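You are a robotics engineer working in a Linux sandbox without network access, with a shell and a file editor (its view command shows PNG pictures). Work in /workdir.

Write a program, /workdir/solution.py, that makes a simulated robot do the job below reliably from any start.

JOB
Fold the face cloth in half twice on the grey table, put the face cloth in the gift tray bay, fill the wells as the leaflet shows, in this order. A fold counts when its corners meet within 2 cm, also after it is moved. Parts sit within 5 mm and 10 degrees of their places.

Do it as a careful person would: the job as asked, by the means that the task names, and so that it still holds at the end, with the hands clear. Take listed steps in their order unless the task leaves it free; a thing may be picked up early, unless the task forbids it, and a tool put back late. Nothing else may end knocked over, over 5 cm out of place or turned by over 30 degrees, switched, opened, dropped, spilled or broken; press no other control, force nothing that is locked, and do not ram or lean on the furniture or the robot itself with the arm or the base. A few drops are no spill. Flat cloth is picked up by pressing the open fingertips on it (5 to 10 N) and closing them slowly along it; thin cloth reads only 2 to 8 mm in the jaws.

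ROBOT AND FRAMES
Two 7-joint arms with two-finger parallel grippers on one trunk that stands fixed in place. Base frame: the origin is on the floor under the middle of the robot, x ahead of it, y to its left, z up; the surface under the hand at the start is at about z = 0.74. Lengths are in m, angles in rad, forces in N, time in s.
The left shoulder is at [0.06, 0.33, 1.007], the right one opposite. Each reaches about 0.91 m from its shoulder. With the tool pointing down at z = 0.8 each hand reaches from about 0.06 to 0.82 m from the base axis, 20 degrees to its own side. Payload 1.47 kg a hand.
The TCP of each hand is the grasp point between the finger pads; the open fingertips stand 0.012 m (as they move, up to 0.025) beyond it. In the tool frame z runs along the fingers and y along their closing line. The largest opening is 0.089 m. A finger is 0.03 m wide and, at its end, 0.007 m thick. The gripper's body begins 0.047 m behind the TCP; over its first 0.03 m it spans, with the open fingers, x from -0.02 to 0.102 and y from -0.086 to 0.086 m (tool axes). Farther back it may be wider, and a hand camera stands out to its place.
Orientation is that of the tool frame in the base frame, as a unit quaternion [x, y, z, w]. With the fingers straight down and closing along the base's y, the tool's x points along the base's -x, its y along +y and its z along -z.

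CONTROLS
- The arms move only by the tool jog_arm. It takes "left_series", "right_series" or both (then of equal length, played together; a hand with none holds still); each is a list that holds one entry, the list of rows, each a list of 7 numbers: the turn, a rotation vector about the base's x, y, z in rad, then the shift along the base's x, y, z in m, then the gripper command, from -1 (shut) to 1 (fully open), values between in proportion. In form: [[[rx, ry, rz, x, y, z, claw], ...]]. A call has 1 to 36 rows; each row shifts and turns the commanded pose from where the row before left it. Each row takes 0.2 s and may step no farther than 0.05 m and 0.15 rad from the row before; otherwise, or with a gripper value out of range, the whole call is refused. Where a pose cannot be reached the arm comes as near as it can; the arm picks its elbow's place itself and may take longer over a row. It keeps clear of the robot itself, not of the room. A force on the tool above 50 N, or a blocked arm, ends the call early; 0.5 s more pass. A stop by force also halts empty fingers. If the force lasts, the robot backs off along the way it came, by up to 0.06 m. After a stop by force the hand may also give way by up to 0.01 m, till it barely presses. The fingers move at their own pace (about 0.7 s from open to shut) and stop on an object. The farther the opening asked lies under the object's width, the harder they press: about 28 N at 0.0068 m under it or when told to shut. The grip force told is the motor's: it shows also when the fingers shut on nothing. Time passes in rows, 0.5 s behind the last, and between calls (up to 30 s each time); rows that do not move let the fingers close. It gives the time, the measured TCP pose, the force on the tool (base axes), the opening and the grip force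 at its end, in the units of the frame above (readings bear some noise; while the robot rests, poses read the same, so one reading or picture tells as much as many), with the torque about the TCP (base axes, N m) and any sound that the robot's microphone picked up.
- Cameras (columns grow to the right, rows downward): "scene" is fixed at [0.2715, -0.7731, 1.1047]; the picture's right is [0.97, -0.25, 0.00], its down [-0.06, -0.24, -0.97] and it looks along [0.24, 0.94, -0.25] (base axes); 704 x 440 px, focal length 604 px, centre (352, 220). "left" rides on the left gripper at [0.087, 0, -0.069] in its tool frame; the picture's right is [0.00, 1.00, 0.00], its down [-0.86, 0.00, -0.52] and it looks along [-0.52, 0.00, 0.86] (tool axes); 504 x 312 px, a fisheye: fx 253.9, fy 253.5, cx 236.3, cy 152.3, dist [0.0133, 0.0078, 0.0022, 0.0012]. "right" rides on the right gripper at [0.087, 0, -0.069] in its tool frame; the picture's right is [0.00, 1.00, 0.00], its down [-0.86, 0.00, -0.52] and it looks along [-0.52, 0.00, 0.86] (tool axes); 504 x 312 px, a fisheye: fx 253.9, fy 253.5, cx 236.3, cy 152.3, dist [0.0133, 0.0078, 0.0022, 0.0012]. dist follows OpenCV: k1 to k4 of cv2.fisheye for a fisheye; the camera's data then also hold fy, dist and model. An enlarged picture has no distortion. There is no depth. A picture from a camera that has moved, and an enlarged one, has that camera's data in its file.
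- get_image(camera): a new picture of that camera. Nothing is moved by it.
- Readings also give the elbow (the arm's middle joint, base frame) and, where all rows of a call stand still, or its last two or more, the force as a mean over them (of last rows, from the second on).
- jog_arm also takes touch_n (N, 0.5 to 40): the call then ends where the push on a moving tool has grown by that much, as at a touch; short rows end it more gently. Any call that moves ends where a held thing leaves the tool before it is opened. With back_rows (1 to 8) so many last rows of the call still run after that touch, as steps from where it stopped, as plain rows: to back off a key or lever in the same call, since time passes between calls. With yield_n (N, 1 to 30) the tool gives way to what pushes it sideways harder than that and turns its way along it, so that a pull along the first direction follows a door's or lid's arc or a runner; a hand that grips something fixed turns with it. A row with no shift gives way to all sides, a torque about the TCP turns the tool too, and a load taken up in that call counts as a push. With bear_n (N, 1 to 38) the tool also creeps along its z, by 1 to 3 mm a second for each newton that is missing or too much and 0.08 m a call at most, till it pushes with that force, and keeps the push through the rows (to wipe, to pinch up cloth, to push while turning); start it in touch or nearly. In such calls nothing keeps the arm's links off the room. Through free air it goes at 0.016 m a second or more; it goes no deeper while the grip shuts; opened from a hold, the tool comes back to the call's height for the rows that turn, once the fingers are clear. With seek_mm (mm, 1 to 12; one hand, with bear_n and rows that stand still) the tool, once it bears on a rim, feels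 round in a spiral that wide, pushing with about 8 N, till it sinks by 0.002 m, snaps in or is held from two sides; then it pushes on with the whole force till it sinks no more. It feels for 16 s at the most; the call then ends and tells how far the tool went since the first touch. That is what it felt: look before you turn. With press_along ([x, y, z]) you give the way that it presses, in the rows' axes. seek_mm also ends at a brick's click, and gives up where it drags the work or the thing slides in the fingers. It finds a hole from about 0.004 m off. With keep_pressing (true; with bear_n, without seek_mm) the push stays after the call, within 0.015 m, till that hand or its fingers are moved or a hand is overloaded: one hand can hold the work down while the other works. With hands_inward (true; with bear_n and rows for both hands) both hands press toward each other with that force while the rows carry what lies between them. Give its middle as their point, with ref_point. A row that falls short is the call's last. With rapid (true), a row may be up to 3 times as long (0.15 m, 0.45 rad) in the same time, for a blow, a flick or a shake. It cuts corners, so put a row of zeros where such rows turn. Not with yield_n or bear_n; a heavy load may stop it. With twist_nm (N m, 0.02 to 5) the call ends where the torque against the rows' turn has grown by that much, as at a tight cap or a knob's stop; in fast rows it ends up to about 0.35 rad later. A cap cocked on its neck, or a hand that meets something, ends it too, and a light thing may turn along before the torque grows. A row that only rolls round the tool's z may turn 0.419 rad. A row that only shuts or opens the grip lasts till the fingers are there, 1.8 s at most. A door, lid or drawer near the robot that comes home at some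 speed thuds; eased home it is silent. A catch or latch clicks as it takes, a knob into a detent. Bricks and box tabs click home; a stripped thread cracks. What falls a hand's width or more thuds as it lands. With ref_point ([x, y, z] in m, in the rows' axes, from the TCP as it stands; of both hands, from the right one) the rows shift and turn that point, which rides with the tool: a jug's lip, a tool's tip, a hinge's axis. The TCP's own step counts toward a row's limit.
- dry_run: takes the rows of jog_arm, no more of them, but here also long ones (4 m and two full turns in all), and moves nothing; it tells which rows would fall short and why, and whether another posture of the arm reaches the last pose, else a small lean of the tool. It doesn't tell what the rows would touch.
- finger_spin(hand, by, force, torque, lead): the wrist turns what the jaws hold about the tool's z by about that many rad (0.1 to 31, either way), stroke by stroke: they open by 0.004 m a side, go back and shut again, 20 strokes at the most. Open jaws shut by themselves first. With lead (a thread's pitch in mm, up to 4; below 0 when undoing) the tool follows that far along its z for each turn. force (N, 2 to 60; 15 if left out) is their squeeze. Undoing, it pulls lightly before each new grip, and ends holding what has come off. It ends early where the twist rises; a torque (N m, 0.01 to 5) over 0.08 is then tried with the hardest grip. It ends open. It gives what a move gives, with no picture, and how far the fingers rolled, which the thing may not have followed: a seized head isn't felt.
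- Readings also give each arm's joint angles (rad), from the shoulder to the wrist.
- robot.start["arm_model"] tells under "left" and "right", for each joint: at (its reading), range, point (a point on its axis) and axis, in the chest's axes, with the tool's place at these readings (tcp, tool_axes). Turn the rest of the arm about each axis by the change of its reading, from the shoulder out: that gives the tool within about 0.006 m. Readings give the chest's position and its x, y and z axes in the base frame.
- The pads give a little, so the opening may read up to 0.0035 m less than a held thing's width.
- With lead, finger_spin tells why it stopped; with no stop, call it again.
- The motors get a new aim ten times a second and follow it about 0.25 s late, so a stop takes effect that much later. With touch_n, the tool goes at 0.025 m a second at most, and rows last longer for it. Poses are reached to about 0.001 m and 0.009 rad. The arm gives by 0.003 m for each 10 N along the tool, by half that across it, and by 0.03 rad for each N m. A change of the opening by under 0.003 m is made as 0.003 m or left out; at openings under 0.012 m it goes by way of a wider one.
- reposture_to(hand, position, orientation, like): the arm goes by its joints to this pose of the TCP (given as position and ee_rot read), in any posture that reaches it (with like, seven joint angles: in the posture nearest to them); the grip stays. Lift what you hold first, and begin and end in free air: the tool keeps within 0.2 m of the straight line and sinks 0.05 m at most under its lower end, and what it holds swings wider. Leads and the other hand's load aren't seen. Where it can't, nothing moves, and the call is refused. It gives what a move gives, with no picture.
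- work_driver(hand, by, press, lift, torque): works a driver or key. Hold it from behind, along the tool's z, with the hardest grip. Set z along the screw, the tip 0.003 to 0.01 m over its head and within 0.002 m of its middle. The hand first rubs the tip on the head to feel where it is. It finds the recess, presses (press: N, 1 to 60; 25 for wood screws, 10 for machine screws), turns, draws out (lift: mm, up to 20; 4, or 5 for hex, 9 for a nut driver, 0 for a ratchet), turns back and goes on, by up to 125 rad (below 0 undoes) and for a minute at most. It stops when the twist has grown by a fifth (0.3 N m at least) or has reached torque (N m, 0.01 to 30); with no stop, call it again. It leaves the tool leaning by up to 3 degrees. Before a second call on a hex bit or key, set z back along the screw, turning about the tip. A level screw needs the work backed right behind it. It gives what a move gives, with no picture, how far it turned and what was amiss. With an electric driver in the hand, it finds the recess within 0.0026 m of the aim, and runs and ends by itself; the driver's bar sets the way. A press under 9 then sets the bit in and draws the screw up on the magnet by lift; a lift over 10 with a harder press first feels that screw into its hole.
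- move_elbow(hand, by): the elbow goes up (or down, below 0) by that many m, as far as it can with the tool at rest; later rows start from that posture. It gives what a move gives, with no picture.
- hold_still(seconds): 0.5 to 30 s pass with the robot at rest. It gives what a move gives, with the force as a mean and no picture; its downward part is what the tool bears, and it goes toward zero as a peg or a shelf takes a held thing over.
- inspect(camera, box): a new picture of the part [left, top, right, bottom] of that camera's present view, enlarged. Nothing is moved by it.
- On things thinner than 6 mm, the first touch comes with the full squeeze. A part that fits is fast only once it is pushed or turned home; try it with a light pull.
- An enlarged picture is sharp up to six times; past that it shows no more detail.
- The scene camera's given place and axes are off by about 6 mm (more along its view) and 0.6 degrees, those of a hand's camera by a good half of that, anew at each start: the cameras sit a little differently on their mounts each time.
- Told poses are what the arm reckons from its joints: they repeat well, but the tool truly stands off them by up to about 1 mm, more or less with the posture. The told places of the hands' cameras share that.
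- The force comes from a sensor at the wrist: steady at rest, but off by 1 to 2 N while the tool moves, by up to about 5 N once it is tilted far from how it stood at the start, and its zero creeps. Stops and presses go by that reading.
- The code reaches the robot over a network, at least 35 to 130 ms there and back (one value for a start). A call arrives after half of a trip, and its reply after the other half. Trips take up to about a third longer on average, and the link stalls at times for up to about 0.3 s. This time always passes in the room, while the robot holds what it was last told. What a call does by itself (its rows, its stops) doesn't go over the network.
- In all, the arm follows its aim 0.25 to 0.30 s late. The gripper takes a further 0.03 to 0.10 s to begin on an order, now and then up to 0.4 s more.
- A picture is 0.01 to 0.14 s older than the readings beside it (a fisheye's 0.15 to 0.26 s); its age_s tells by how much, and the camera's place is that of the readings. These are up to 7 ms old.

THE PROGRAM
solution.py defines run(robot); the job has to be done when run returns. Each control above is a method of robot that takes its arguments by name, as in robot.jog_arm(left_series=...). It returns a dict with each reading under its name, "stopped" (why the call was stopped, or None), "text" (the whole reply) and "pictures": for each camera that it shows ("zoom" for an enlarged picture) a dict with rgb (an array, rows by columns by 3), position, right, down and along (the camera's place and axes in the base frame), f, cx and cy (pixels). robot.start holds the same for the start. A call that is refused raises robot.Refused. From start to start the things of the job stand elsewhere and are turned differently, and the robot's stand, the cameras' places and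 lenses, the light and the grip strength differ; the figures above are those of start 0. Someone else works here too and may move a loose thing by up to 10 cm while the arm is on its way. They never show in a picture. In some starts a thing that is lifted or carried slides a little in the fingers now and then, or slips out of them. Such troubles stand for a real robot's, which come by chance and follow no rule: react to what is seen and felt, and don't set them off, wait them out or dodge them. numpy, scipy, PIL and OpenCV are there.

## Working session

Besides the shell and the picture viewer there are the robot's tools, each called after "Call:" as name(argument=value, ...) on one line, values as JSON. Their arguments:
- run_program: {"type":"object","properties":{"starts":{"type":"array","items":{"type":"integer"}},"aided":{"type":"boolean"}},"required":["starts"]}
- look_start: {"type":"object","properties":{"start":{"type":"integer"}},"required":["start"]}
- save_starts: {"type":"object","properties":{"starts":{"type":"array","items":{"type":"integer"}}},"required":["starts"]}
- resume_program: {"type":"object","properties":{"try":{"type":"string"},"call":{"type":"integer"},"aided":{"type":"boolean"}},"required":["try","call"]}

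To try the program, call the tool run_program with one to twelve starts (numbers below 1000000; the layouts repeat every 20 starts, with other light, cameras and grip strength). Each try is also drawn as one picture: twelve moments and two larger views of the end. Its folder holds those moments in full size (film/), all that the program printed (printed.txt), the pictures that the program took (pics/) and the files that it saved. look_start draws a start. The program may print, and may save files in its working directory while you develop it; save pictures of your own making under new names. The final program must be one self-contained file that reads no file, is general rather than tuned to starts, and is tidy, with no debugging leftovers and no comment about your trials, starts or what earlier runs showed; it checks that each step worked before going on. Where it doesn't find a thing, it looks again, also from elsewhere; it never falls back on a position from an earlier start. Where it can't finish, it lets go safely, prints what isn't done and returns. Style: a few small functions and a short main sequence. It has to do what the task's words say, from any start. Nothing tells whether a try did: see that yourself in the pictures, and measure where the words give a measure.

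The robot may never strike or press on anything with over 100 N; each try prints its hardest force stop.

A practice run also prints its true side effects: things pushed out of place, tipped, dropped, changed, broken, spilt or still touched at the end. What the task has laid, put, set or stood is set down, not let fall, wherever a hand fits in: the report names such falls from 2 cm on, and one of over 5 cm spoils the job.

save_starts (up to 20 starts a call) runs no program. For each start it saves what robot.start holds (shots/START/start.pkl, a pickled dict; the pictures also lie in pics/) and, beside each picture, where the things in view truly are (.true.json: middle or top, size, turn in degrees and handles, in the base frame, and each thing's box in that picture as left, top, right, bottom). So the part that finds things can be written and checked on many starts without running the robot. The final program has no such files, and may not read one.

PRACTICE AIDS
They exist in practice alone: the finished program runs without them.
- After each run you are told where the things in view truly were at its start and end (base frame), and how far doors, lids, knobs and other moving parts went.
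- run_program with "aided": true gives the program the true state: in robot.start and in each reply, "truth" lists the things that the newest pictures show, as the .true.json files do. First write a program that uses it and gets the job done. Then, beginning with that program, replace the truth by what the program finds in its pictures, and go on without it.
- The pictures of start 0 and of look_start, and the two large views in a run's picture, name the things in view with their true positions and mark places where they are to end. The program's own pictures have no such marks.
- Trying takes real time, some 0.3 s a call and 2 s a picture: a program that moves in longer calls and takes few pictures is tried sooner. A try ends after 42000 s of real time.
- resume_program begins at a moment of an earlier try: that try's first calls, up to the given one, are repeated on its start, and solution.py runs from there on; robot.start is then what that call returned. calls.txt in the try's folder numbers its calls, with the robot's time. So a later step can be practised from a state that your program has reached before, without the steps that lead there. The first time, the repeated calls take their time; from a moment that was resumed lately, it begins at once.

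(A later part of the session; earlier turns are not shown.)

```bash
cd /workdir; ls; wc -l src/*.py; cat src/a_head.py src/b_arms.py
```

```text
__pycache__
build.sh
calib013.pkl
dev.py
ed1.py
ed2.py
lg.sh
lib.py
mont.py
old_carry.txt
pics
pp.py
prog.py
runs
see.py
shots
sight.pkl
snaps.py
solution.py
src
src_021
src_022
src_023
src_024
start0
sub.py
t1.py
t10.py
t11.py
t12.py
t13.py
t14.py
t15.py
t16.py
t17.py
t18.py
t19.py
t2.py
t20.py
t21.py
t22.py
t23.py
t24.py
t25.py
t26.py
t27.py
t28.py
t29.py
t3.py
t30.py
t31.py
t4.py
t5.py
t6.py
t7.py
t8.py
t8h.py
t9.py
tops.py
tsee.py
v
views.py
viz.py
  140 src/a_head.py
  113 src/b_arms.py
  125 src/c_see.py
  184 src/d_scene.py
  219 src/e_parts.py
  285 src/e_stray.py
  409 src/f_cloth.py
   55 src/z_main.py
 1530 total
"""Folds the face cloth twice, lays it in the gift tray's bay and fills the wells.

Lengths are in m and angles in degrees, in the base frame. Everything is found with the hand cameras.
"""
from collections import namedtuple
from contextlib import suppress
from itertools import permutations

import cv2
import numpy as np
from scipy.ndimage import gaussian_filter1d, maximum_filter1d
from scipy.optimize import least_squares
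from scipy.spatial import KDTree
from scipy.spatial.transform import Rotation

MM = 0.001
TABLE = 0.74
UP = np.array([0.0, 0.0, 1.0])
OPEN = 0.0888
SHOULDER = {"left": np.array([0.06, 0.33, 1.007]), "right": np.array([0.06, -0.33, 1.007])}

Shape = namedtuple("Shape", "width height top")  # top: the radius of the circle that its top shows
SOAP, VIAL, BALM = Shape(0.038, 0.025, 0.0178), Shape(0.025, 0.068, 0.0085), Shape(0.018, 0.064, 0.009)
SOAP_HUES = {"red": -5, "orange": 16, "yellow": 50, "green": 130, "blue": 221, "purple": 257}

# The tray's frame lies amid the six large wells, with y toward the bay. The wells are in the leaflet's order.
Well = namedtuple("Well", "kind shape at")
WELLS = [
    Well("red", SOAP, (-0.060, 0.0275)), Well("orange", SOAP, (0.0, 0.0275)), Well("yellow", SOAP, (0.060, 0.0275)),
    Well("green", SOAP, (-0.060, -0.0275)), Well("blue", SOAP, (0.0, -0.0275)), Well("purple", SOAP, (0.060, -0.0275)),
    Well("vial", VIAL, (0.074, -0.0767)), Well("vial", VIAL, (0.034, -0.0767)),
    Well("balm", BALM, (-0.004, -0.0767)), Well("balm", BALM, (-0.040, -0.0767)), Well("balm", BALM, (-0.076, -0.0767)),
]
SHAPES = {well.kind: well.shape for well in WELLS}
TRAY_MIDDLE, TRAY_HALF = (0.0, 0.0715), (0.1, 0.175)
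BAY_MIDDLE = (0.0, 0.149)
FLOOR, FOAM, WALL = TABLE + 0.004, TABLE + 0.016, TABLE + 0.024


class Trouble(Exception):
    """A step cannot be done."""


# ---------------------------------------------------------------- geometry

def unit(v):
    return v / np.linalg.norm(v, axis=-1, keepdims=True)


def dist(a, b):
    return np.linalg.norm(np.subtract(a, b), axis=-1)


def heading(v):
    return np.degrees(np.arctan2(v[1], v[0]))


def toward(angle):
    return np.stack([np.cos(np.radians(angle)), np.sin(np.radians(angle))], -1)


def wrap(angle):
    return (angle + 180) % 360 - 180


def cross(a, b):
    return a[..., 0] * b[..., 1] - a[..., 1] * b[..., 0]


def at_height(xy, z):
    xy = np.asarray(xy, float)
    return np.concatenate([xy, np.full(xy.shape[:-1] + (1,), z)], -1)


def on_tray(tray, local):
    """Base-frame place of points given in the frame of a tray (x, y, angle)."""
    local = np.asarray(local, float)
    return tray[:2] + local[..., :1] * toward(tray[2]) + local[..., 1:] * toward(tray[2] + 90)


def off_tray(tray, xy):
    """How far points lie outside the tray; below 0 inside it."""
    d = xy - on_tray(tray, TRAY_MIDDLE)
    return np.maximum(abs(d @ toward(tray[2])) - TRAY_HALF[0], abs(d @ toward(tray[2] + 90)) - TRAY_HALF[1])


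def rims(radius, length, axis=UP):
    """Points on the two ends of a cylinder, from its middle."""
    ring = Rotation.align_vectors(axis, UP)[0].apply(at_height(radius * toward(np.arange(0, 360, 30.0)), 0))
    return np.r_[ring - length / 2 * axis, ring + length / 2 * axis]


def tool(facing, lean=0.0, roll=0.0):
    """Fingers down, the camera toward `facing`; the fingers swung that way by `lean`, and to its right by `roll`."""
    return Rotation.from_euler("ZYX", [facing, -lean, -roll], degrees=True).as_matrix() @ np.diag([1.0, -1.0, -1.0])


def facing_and_lean(turn):
    return np.array([wrap(heading(-turn[:2, 1]) - 90), np.degrees(np.arctan2(turn[2, 0], -turn[2, 2]))])


def tip_length(opening):
    """How far the fingertips stand beyond the TCP: they swing on links as the jaws move."""
    return np.sqrt(0.055 ** 2 - (opening / 2 - 0.0089) ** 2) - 0.030


def tips_at(xy, z, turn, opening=0.01):
    """The TCP that puts the middle of the fingertips over xy and their lowest edge at height z."""
    return at_height(xy, z + 0.015 * abs(turn[2, 0])) - turn[:, 2] * tip_length(opening)


def in_reach(hand, tcp, turn, spare=0.0):
    wrist = tcp - 0.247 * turn[:, 2] - SHOULDER[hand]
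    along = wrist @ turn[:, 2]
    return np.hypot(along, np.linalg.norm(wrist - along * turn[:, 2]) - 0.076) < 0.617 - spare


def least_lean(hand, xy, z, facing):
    """The least lean with which the fingertips reach a place, or 90."""
    for lean in range(75):
        turn = tool(facing, lean)
        if in_reach(hand, tips_at(xy, z, turn), turn):
            return lean
    return 90


def outward(hand, xy):
    return heading(xy[:2] - SHOULDER[hand][:2])


def within_reach(hand, via, point, spare=0.0):
    """A Via swung about a point toward the shoulder, no farther than is needed to reach it."""
    for angle in np.radians(np.arange(0, 50, 2)):
        swing = Rotation.from_rotvec(angle * at_height(toward(outward(hand, point) - 90), 0)).as_matrix()
        swung = Via(point + swing @ (via.tcp - point), swing @ via.turn, via.opening)
        if in_reach(hand, swung.tcp, swung.turn, spare):
            break
    return swung


# ---------------------------------------------------------------- arms and cameras

# A point of a hand's way; what is None stays as it is.
Via = namedtuple("Via", "tcp turn opening", defaults=(None, None, None))
REST = {"left": Via((0.36, 0.46, 1.05), tool(10, 10)), "right": Via((0.45, -0.43, 1.1), tool(-10, 10))}
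MIDDLE_FACING = {"left": -60, "right": 50}


class Arms:
    def __init__(self, robot):
        self.robot, self.now = robot, robot.start
        self.asked = {hand: min(self.width(hand), OPEN) for hand in SHOULDER}
        self.mount = {hand: np.zeros(6) for hand in SHOULDER}
        self.lens = {}
        for hand in SHOULDER:
            picture, (tcp, turn) = robot.start["pictures"][hand], self.pose(hand)
            self.lens[hand] = dict(picture, position=(np.array(picture["position"]) - tcp) @ turn,
                                   axes=turn.T @ camera_axes(picture), cast=colour_cast(picture["rgb"]))

    def pose(self, hand):
        return np.array(self.now[hand + "_position"]), Rotation.from_quat(self.now[hand + "_ee_rot"]).as_matrix()

    def width(self, hand):
        return self.now[hand + "_width"]

    def move(self, ways, step=0.045, swing=0.14, **options):
        """Takes each hand along its list of Vias, together. Tells whether the call was stopped."""
        state = {hand: Via(*self.pose(hand), self.asked[hand]) for hand in ways}
        rows = {hand: [] for hand in ways}
        for vias in zip(*ways.values()):
            legs = {}
            for hand, via in zip(ways, vias):
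                old = state[hand]
                new = state[hand] = Via(*(o if n is None else n for o, n in zip(old, via)))
                legs[hand] = np.r_[Rotation.from_matrix(new.turn @ old.turn.T).as_rotvec(), np.subtract(new.tcp, old.tcp)]
            count = 1 + int(max(max(dist(leg[:3], 0) / swing, dist(leg[3:], 0) / step) for leg in legs.values()))
            for hand, leg in legs.items():
                rows[hand] += [[*leg / count, state[hand].opening / OPEN * 2 - 1]] * count
        for first in range(0, len(rows[hand]), 36):
            series = {hand + "_series": [np.array(rows[hand][first:first + 36]).tolist()] for hand in ways}
            self.now = self.robot.jog_arm(**series, **options)
            if self.now["stopped"]:
                break
        self.asked.update({hand: state[hand].opening for hand in ways})
        return bool(self.now["stopped"])

    def glide(self, ways):
        """A brisk move through free air. The wrist turns the way that keeps it off its stop."""
        legs = {hand: [self.halfway(hand, via), via, Via()] for hand, via in ways.items()}
        if self.move(legs, step=0.08, swing=0.3, rapid=True):
            raise Trouble("a hand was stopped on its way: " + self.now["stopped"])

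    def halfway(self, hand, via):
        tcp, turn = self.pose(hand)
        goal = Via(*(o if n is None else n for o, n in zip((tcp, turn, None), via)))
        facings, leans = np.transpose([facing_and_lean(turn), facing_and_lean(goal.turn)])
        facings = wrap(facings - MIDDLE_FACING[hand]) + MIDDLE_FACING[hand]
        return Via((tcp + goal.tcp) / 2, tool(facings.mean(), leans.mean()), via.opening)

    def arrived(self, hand, via):
        tcp, turn = self.pose(hand)
        return dist(tcp, via.tcp) < 0.015 and (via.turn is None or dist(turn, via.turn).max() < 0.1)

    def wound_up(self, hand):
        """Whether the shoulder is about to run into its stop as the arm reaches out."""
        swivel, lift = self.now[hand + "_joint angles"][:2]
        return lift < 0 and abs(swivel) > 2.6

    def approach(self, ways):
        """Brings hands to their Vias; an arm that gets stuck goes on in another posture. Tells whether they got there."""
        self.glide(ways)
        for hand, via in ways.items():
            if self.wound_up(hand) or not self.arrived(hand, via):
                self.reposture(hand, via)
                self.glide({hand: via})
        return all(self.arrived(hand, via) for hand, via in ways.items())

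    def travel(self, **ways):
        if not self.approach(ways):
            raise Trouble("a hand cannot reach its place")

    def reposture(self, hand, via):
        """Backs off and goes above a Via, or else to rest, in the posture from which the arm stretches out freely."""
        (tcp, turn), side = self.pose(hand), np.sign(SHOULDER[hand][1])
        self.glide({hand: Via(tcp + 0.08 * unit(SHOULDER[hand] + UP - tcp))})
        high = Via(at_height(via.tcp[:2], max(via.tcp[2], TABLE + 0.17)), turn if via.turn is None else via.turn)
        for goal in (within_reach(hand, high, high.tcp, 0.02), REST[hand]):
            with suppress(self.robot.Refused):
                self.now = self.robot.reposture_to(hand=hand, position=list(goal.tcp), like=[-side, 0.5, side, 2, 0, 1, 0],
                                                   orientation=Rotation.from_matrix(goal.turn).as_quat().tolist())
                return

    def picture(self, hand, point, radius):
        """An undistorted picture of what lies within about `radius` of a point, taken once the arm is at rest."""
        self.now = self.robot.hold_still(seconds=0.5)
        (tcp, turn), lens = self.pose(hand), self.lens[hand]
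        ray = ((point - tcp) @ turn - lens["position"]) @ lens["axes"]
        middle = np.array([lens["cx"], lens["cy"]]) + lens["f"] * np.arccos(unit(ray)[2]) * unit(ray[:2])
        half = lens["f"] * np.arctan(radius / dist(ray, 0))
        size = np.array(lens["rgb"].shape[1::-1])
        box = np.r_[np.clip(middle - half, 0, size - 40), np.clip(middle + half, 40, size)]
        picture = self.robot.inspect(camera=hand, box=[int(v) for v in box])["pictures"]["zoom"]
        picture = dict(picture, hand=hand, axes=camera_axes(picture), body=turn @ lens["axes"],
                       rgb=without_cast(picture["rgb"], lens["cast"]))
        return without_fingers(remounted(picture, self.mount[hand]), tcp, turn, self.width(hand))

    def look(self, hand, point, facing, distance, radius, lean=22, slant=0, aside=0):
        """A picture of a point. The line of sight is `slant` off straight down toward `facing`, and `aside` to its right."""
        turn, camera = tool(facing, lean), point - distance * tool(facing, slant, aside)[:, 2]
        self.approach({hand: within_reach(hand, Via(camera - turn @ self.lens[hand]["position"], turn), point, 0.012)})
        return self.picture(hand, point, radius)
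```

```bash
cd /workdir; cat src/c_see.py src/d_scene.py
```

```text
# ---------------------------------------------------------------- pictures

def camera_axes(picture):
    return np.array([picture["right"], picture["down"], picture["along"]], float).T


def colour_cast(rgb):
    """The tint that a camera gives to grey things, from a wide view of the mostly grey room."""
    rgb = rgb[(rgb.min(2) > 40) & (rgb.max(2) < 240)].astype(np.float32)
    tint = rgb / rgb.mean(1, keepdims=True)
    cast = np.median(tint, 0)
    for _ in range(3):
        cast = np.median(tint[dist(tint, cast) < 0.12], 0)
    return cast


def without_cast(rgb, cast):
    return np.minimum(cv2.GaussianBlur(rgb.astype(np.float32), (0, 0), 1.0) / cast, 255 / cast.max())


def without(picture, bodies):
    """The picture with nan where it shows some convex bodies, each given by points."""
    hidden = np.zeros(picture["rgb"].shape[:2], np.uint8)
    for body in bodies:
        cv2.fillConvexPoly(hidden, cv2.convexHull(np.clip(pixels(picture, body), -2e4, 2e4).astype(np.int32)), 1)
    return dict(picture, rgb=np.where(hidden[..., None], np.float32("nan"), picture["rgb"]))


def without_fingers(picture, tcp, turn, opening):
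    finger = np.array([[x, opening / 2 + y, tip_length(opening) - back] for x in (-0.02, 0.02)
                       for back, y in ((-0.004, -0.004), (-0.004, 0.012), (0.06, -0.004), (0.06, 0.04))])
    return without(picture, [tcp + (finger * [1, side, 1]) @ turn.T for side in (-1, 1)])


def remounted(picture, error):
    """The picture with its camera shifted and turned on the mount by `error`."""
    body = picture["body"]
    return dict(picture, position=picture["position"] + body @ error[:3],
                axes=Rotation.from_rotvec(body @ error[3:]).as_matrix() @ picture["axes"])


def pixels(picture, points):
    seen = (points - picture["position"]) @ picture["axes"]
    return picture["f"] * seen[..., :2] / np.maximum(seen[..., 2:], 1e-4) + [picture["cx"], picture["cy"]]


def places(picture, uv, z):
    rays = at_height((uv - [picture["cx"], picture["cy"]]) / picture["f"], 1.0) @ picture["axes"].T
    return (picture["position"] + rays * (z - picture["position"][2]) / rays[..., 2:])[..., :2]


def colours(picture, xy, z):
    """The colours seen at a sheet of points at height z; nan outside the picture."""
    uv = pixels(picture, at_height(xy, z)).astype(np.float32)
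    return cv2.remap(picture["rgb"], uv[..., 0], uv[..., 1], cv2.INTER_LINEAR, borderValue=(np.nan,) * 3)


def grid(middle, half):
    low, high = np.subtract(middle, half), np.add(middle, half)
    return np.stack(np.meshgrid(*(np.arange(a, b, MM) for a, b in zip(low, high)), indexing="ij"), -1)


def roundness(pictures, xy, z, radius):
    """For each point of a grid, how well (up to 1) the pictures show a level circle round it at height z."""
    total, count = 0, 0
    for picture in pictures:
        dx, dy = np.gradient(colours(picture, xy, z), axis=(0, 1))
        edge = ((dx + 1j * dy) ** 2).sum(2)
        count, edge = count + np.isfinite(edge), np.nan_to_num(edge)
        total = total + edge / (abs(edge) + 60)
    edge = total / np.maximum(count, min(2, len(pictures)))
    span = np.arange(-int(radius / MM) - 4, int(radius / MM) + 5)
    offset = span[:, None] + 1j * span
    ring = np.exp(-0.5 * ((abs(offset) - radius / MM) / 1.1) ** 2)
    ring = ring / ring.sum() * np.exp(2j * np.angle(offset))
    return cv2.filter2D(edge.real, -1, ring.real) + cv2.filter2D(edge.imag, -1, ring.imag)


def tints(pictures, xy, z):
    """Hue, saturation and brightness that each picture shows at a grid of points at height z."""
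    seen = [colours(picture, xy, z) for picture in pictures]
    return [(np.isfinite(rgb[..., 0]), *cv2.split(cv2.cvtColor(np.nan_to_num(rgb), cv2.COLOR_RGB2HSV))) for rgb in seen]


def share(sheets, radius, test):
    """For each point of the grid, the share of a ring round it whose tints pass a test."""
    passed = sum(shown & test(*hsv) for shown, *hsv in sheets) / np.maximum(sum(shown for shown, *_ in sheets), min(2, len(sheets)))
    span = np.arange(-20, 21)
    ring = np.exp(-0.5 * (abs(span[:, None] + 1j * span) - radius / MM) ** 2)
    return cv2.filter2D(passed, -1, ring / ring.sum())


def peaks(score, xy, least):
    top = (score >= cv2.dilate(score, np.ones((25, 25)))) & (score > least)
    return xy[top][np.argsort(-score[top])]


RAYS = np.arange(0, 360, 6.0)


def border(picture, middle, z, radius):
    """For each ray from a middle, the distance, near `radius`, at which the colour outside ends; or None."""
    radii = np.arange(radius + 4 * MM, radius - 4 * MM, -0.2 * MM)
    seen = np.log(colours(picture, middle + toward(RAYS)[:, None] * radii[:, None], z) + 10)
    if np.isnan(seen).any():
        return None
    change = dist(seen, seen[:, :5].mean(1, keepdims=True))
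    return radii[(change > np.minimum(0.5 * change.max(1, keepdims=True), 0.3)).argmax(1)]


def circle(picture, middle, z, radius):
    """The exact middle of a level circle near `middle`, or None."""
    terms = np.c_[toward(RAYS), np.ones(len(RAYS))]
    for _ in range(3):
        edge, kept = border(picture, middle, z, radius), np.ones(len(RAYS), bool)
        if edge is None:
            return None
        for _ in range(4):
            fit = np.linalg.lstsq(terms[kept], edge[kept], rcond=None)[0]
            miss = abs(terms @ fit - edge)
            kept = miss < max(0.5 * MM, 2 * np.median(miss))
        middle = middle + fit[:2]
    return middle if np.median(miss) < 0.2 * MM + 0.03 * radius and abs(fit[2] - radius) < 2 * MM else None


# ---------------------------------------------------------------- tray, table and parts

Part = namedtuple("Part", "kind at")
CLOSE = 0.2  # parts and wells are sighted from the same distance, so that what is left of the camera's error cancels


def well_circle(well, filled):
    """Height and radius of the circle that a well shows: its rim, or the top of its part."""
    return (FLOOR + well.shape.height, well.shape.top) if filled else (FOAM, well.shape.width / 2 + 0.7 * MM)


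def find_tray(picture, near, within, filled=()):
    """The tray's (x, y, angle) from the pattern of its wells, or None. Given a rough angle, half of them will do."""
    xy = grid(near[:2], within + 0.12)
    circles = [well_circle(well, well in filled) for well in WELLS]
    scores = {c: roundness([picture], xy, *c) for c in set(circles)}
    lenient = {c: cv2.dilate(score, np.ones((3, 3))) for c, score in scores.items()}
    local = np.array([well.at for well in WELLS])
    angles = np.arange(0, 360, 1.5) if len(near) == 2 else near[2] + np.arange(-30, 31, 1.0)
    needed = 10 if len(near) == 2 else 5
    best, tray = 0, None
    for anchor in (1, 4):
        offsets = local - local[anchor]
        turned = offsets[:, :1, None] * toward(angles) + offsets[:, 1:, None] * toward(angles + 90)
        for start in peaks(scores[circles[anchor]], xy, 0.25)[:20]:
            cells = np.clip(np.rint((start + turned - xy[0, 0]) / MM).astype(int), 0, np.array(xy.shape[:2]) - 1)
            seen = np.array([lenient[c][cell[:, 0], cell[:, 1]] for c, cell in zip(circles, cells)])
            fits = seen.mean(0) * ((seen > 0.3).sum(0) >= needed)
            angle = angles[fits.argmax()]
            origin = on_tray(np.r_[start, angle], -local[anchor])
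            if fits.max() > best and abs(origin - near[:2]).max() < within:
                best, tray = fits.max(), np.r_[origin, wrap(angle)]
    return tray


def search_tray(arms, filled=()):
    for spot in ((0.62, -0.1), (0.55, 0.1), (0.55, -0.35), (0.7, -0.2), (0.4, -0.1)):
        picture = arms.look("right", at_height(spot, FOAM), 0, 0.42, 0.28, lean=30, slant=10)
        tray = find_tray(picture, spot, 0.22, filled)
        if tray is not None:
            return tray
    raise Trouble("the gift tray was not found")


def calibrate(arms, pictures, tray):
    """Finds how each camera really sits on its mount, from the wells' rims seen from several sides."""
    sightings = []
    for picture in pictures:
        seen = find_tray(picture, tray, 0.025)
        for well in WELLS if seen is not None else []:
            middle = circle(picture, on_tray(seen, well.at), *well_circle(well, False))
            if middle is not None:
                sightings.append((picture, well.at, pixels(picture, at_height(middle, FOAM))))

    def misfit(x):
        error = {"left": x[:6], "right": x[6:12]}
        misses = [pixels(remounted(p, error[p["hand"]]), at_height(on_tray(x[12:], at), FOAM)) - uv for p, at, uv in sightings]
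        return np.r_[2 * np.arcsinh(np.ravel(misses)), x[:12] / np.tile([0.003] * 2 + [0.005] * 4, 2)]

    x = least_squares(misfit, np.r_[np.zeros(12), tray], x_scale="jac").x
    arms.mount = {"left": x[:6], "right": x[6:12]}
    return x[12:]


def front_edge(pictures, tray, nearest):
    """The x of the table's front edge: the straight border just before the nearest part that all pictures agree on."""
    xy = grid((nearest - 0.04, tray[1] + 0.15), (0.04, 0.25))
    steps = [abs(np.gradient(np.log(colours(p, xy, TABLE).mean(2) + 10), axis=0)) for p in pictures]
    strength = np.ma.median(np.ma.median(np.ma.masked_invalid(steps), axis=2), axis=0).filled(0)
    return xy[gaussian_filter1d(strength, 1.5).argmax(), 0, 0]


def is_brown(hue, saturation, brightness):
    """The vials' brown, which is redder than the tray's card."""
    return (abs(wrap(hue - 11)) < 13) & (saturation > 0.28) & (brightness < 180)


def is_soap(kind, hue, saturation):
    return (abs(wrap(hue - SOAP_HUES[kind])) < 12) & (saturation > 0.3)


def find_parts(pictures, xy, least=0.42, ground=TABLE):
    """The upright parts within a grid, the clearest first: round tops of the right colour, or a vial's brown shoulder."""
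    soap, balm = (roundness(pictures, xy, ground + shape.height, shape.top) for shape in (SOAP, BALM))
    sides = tints(pictures, xy, ground + 0.018)
    scores = {kind: soap * (share(sides, 0.016, lambda h, s, v: is_soap(kind, h, s)) > 0.4) for kind in SOAP_HUES}
    tops = tints(pictures, xy, ground + 0.066)
    scores["balm"] = balm * (share(tops, 0.005, lambda h, s, v: (s < 0.2) & (v > 120)) > 0.75)
    shoulders = tints(pictures, xy, ground + 0.044)
    on, beside = (share(shoulders, radius, is_brown) for radius in (0.0105, 0.018))
    scores["vial"] = (1.5 * on - beside) * share(tops, 0.005, lambda h, s, v: (s < 0.25) | (v < 50))
    found = [(score[tuple(np.rint((at - xy[0, 0]) / MM).astype(int))] + (kind != "balm"), Part(kind, at))
             for kind, score in scores.items() for at in peaks(score, xy, least)]
    parts = []
    for _, part in sorted(found, key=lambda item: -item[0]):
        if all(dist(part.at, p.at) > (SHAPES[part.kind].width + SHAPES[p.kind].width) / 2 - 3 * MM for p in parts):
            parts.append(part)
    return parts


class Scene:
    """What is known of the table: tray, front edge, cloth, standing and fallen parts, filled wells, and where a part was lost."""

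    def __init__(self, arms):
        self.arms, self.filled, self.fallen, self.lost, self.cloth = arms, [], [], None, np.zeros((1, 2))
        arms.travel(left=REST["left"]._replace(opening=OPEN), right=Via(arms.pose("right")[0] + 0.03 * UP, None, OPEN))
        self.tray = search_tray(arms)
        pictures = self.overview()
        wells = at_height(on_tray(self.tray, (0, -0.02)), FOAM)
        close = [arms.look("right", wells, facing, CLOSE, 0.13) for facing in (90, 0, -90)]
        arms.travel(right=REST["right"])
        between = at_height(self.tray[:2] + [-0.08, 0.1], FOAM)
        pictures += [arms.look("left", between, facing, 0.42, 0.28, 35, 15) for facing in (-90, -10)]
        arms.travel(left=REST["left"])
        self.tray = calibrate(arms, pictures + close, self.tray)
        pictures = [remounted(picture, arms.mount[picture["hand"]]) for picture in pictures]
        self.front = self.tray[:2] + [-0.13, 0.17]
        self.note_parts(pictures)
        self.edge = front_edge(pictures, self.tray, min([part.at[0] for part in self.parts] + [self.tray[0] - 0.2]))

    def overview(self):
        """Three pictures of the table before the tray, from different sides."""
        views = (((-0.17, 0.20), 0, 22, 5), ((-0.17, 0.08), 170, 8, -20), ((-0.16, 0.02), 80, 22, 5))
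        return [self.arms.look("right", at_height(self.tray[:2] + shift, TABLE), facing, 0.4, 0.28, lean, slant)
                for shift, facing, lean, slant in views]

    def all_round(self, xy):
        """Three slanting pictures of a place. Near the robot the hand keeps to the side."""
        facing = outward("right", xy) if xy[0] > 0.5 else 75
        return [self.arms.look("right", at_height(xy, FOAM), facing, 0.28, 0.13, slant + 17, slant, aside)
                for slant, aside in ((-10, -24), (24, 0), (-10, 24))]

    def missing(self):
        """The kinds of the parts that neither stand on the table nor sit in their wells."""
        kinds = [well.kind for well in WELLS if well not in self.filled]
        for part in self.parts:
            kinds.remove(part.kind)
        return kinds

    def note_parts(self, pictures):
        self.parts = []
        for part in find_parts(pictures, grid(self.front, (0.2, 0.38))):
            if part.kind in self.missing() and off_tray(self.tray, part.at) > 0:
                self.parts.append(part)

    def note_tray(self):
        self.arms.asked["right"] = OPEN
        picture = self.arms.look("right", at_height(self.tray[:2], FOAM), 0, 0.36, 0.24, 26, 5)
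        tray = find_tray(picture, self.tray, 0.12, self.filled)
        self.tray = search_tray(self.arms, self.filled) if tray is None else tray

    def note_wells(self):
        """Sees which wells hold their part. One that was not put in by hand has to show its top clearly in place."""
        middle = on_tray(self.tray, (0, -0.03))
        pictures = self.all_round(middle)
        seen = find_parts(pictures, grid(middle, 0.13), 0.3, FLOOR)

        def holds_part(well):
            at = on_tray(self.tray, well.at)
            sharp = roundness(pictures, grid(at, 0.03), *well_circle(well, True))[28:33, 28:33].max() > 0.65
            return any(part.kind == well.kind and dist(part.at, at) < 0.008 for part in seen) and (sharp or well in self.filled)
        self.filled = [well for well in WELLS if holds_part(well)]

    def note_cloth(self, outline):
        middle = outline.mean(0)
        self.cloth = np.vstack([middle + scale * (outline[::20] - middle) for scale in (0.85, 0.5, 0.15)])

    def standing(self, but=None):
        """Place, radius and top of each part, loose or in its well."""
        parts = [(p.at, SHAPES[p.kind], TABLE) for p in self.parts if p is not but]
        parts += [(on_tray(self.tray, well.at), well.shape, FLOOR) for well in self.filled]
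        return [(at, shape.width / 2, ground + shape.height) for at, shape, ground in parts]

    def obstacles(self, xy, but=None):
        """For each thing on the table, how far the places lie beside it, and the height of its top."""
        off, cloth = off_tray(self.tray, xy), KDTree(self.cloth).query(xy)[0] - 0.015
        things = [(off, FOAM), (np.maximum(off, -off - 0.004), WALL), (cloth, TABLE + 0.04)]
        things += [(dist(xy, stray.middle[:2]) - 0.035, stray.middle[2] + 0.03) for stray in self.fallen]
        return things + [(dist(xy, at) - radius, top) for at, radius, top in self.standing(but)]

    def room(self, points, but=None):
        """The least gap between a set of points in space and the things on the table."""
        gaps = [np.maximum(beside, points[..., 2] - top) for beside, top in self.obstacles(points[..., :2], but)]
        return np.min(gaps, 0).min(-1)
```

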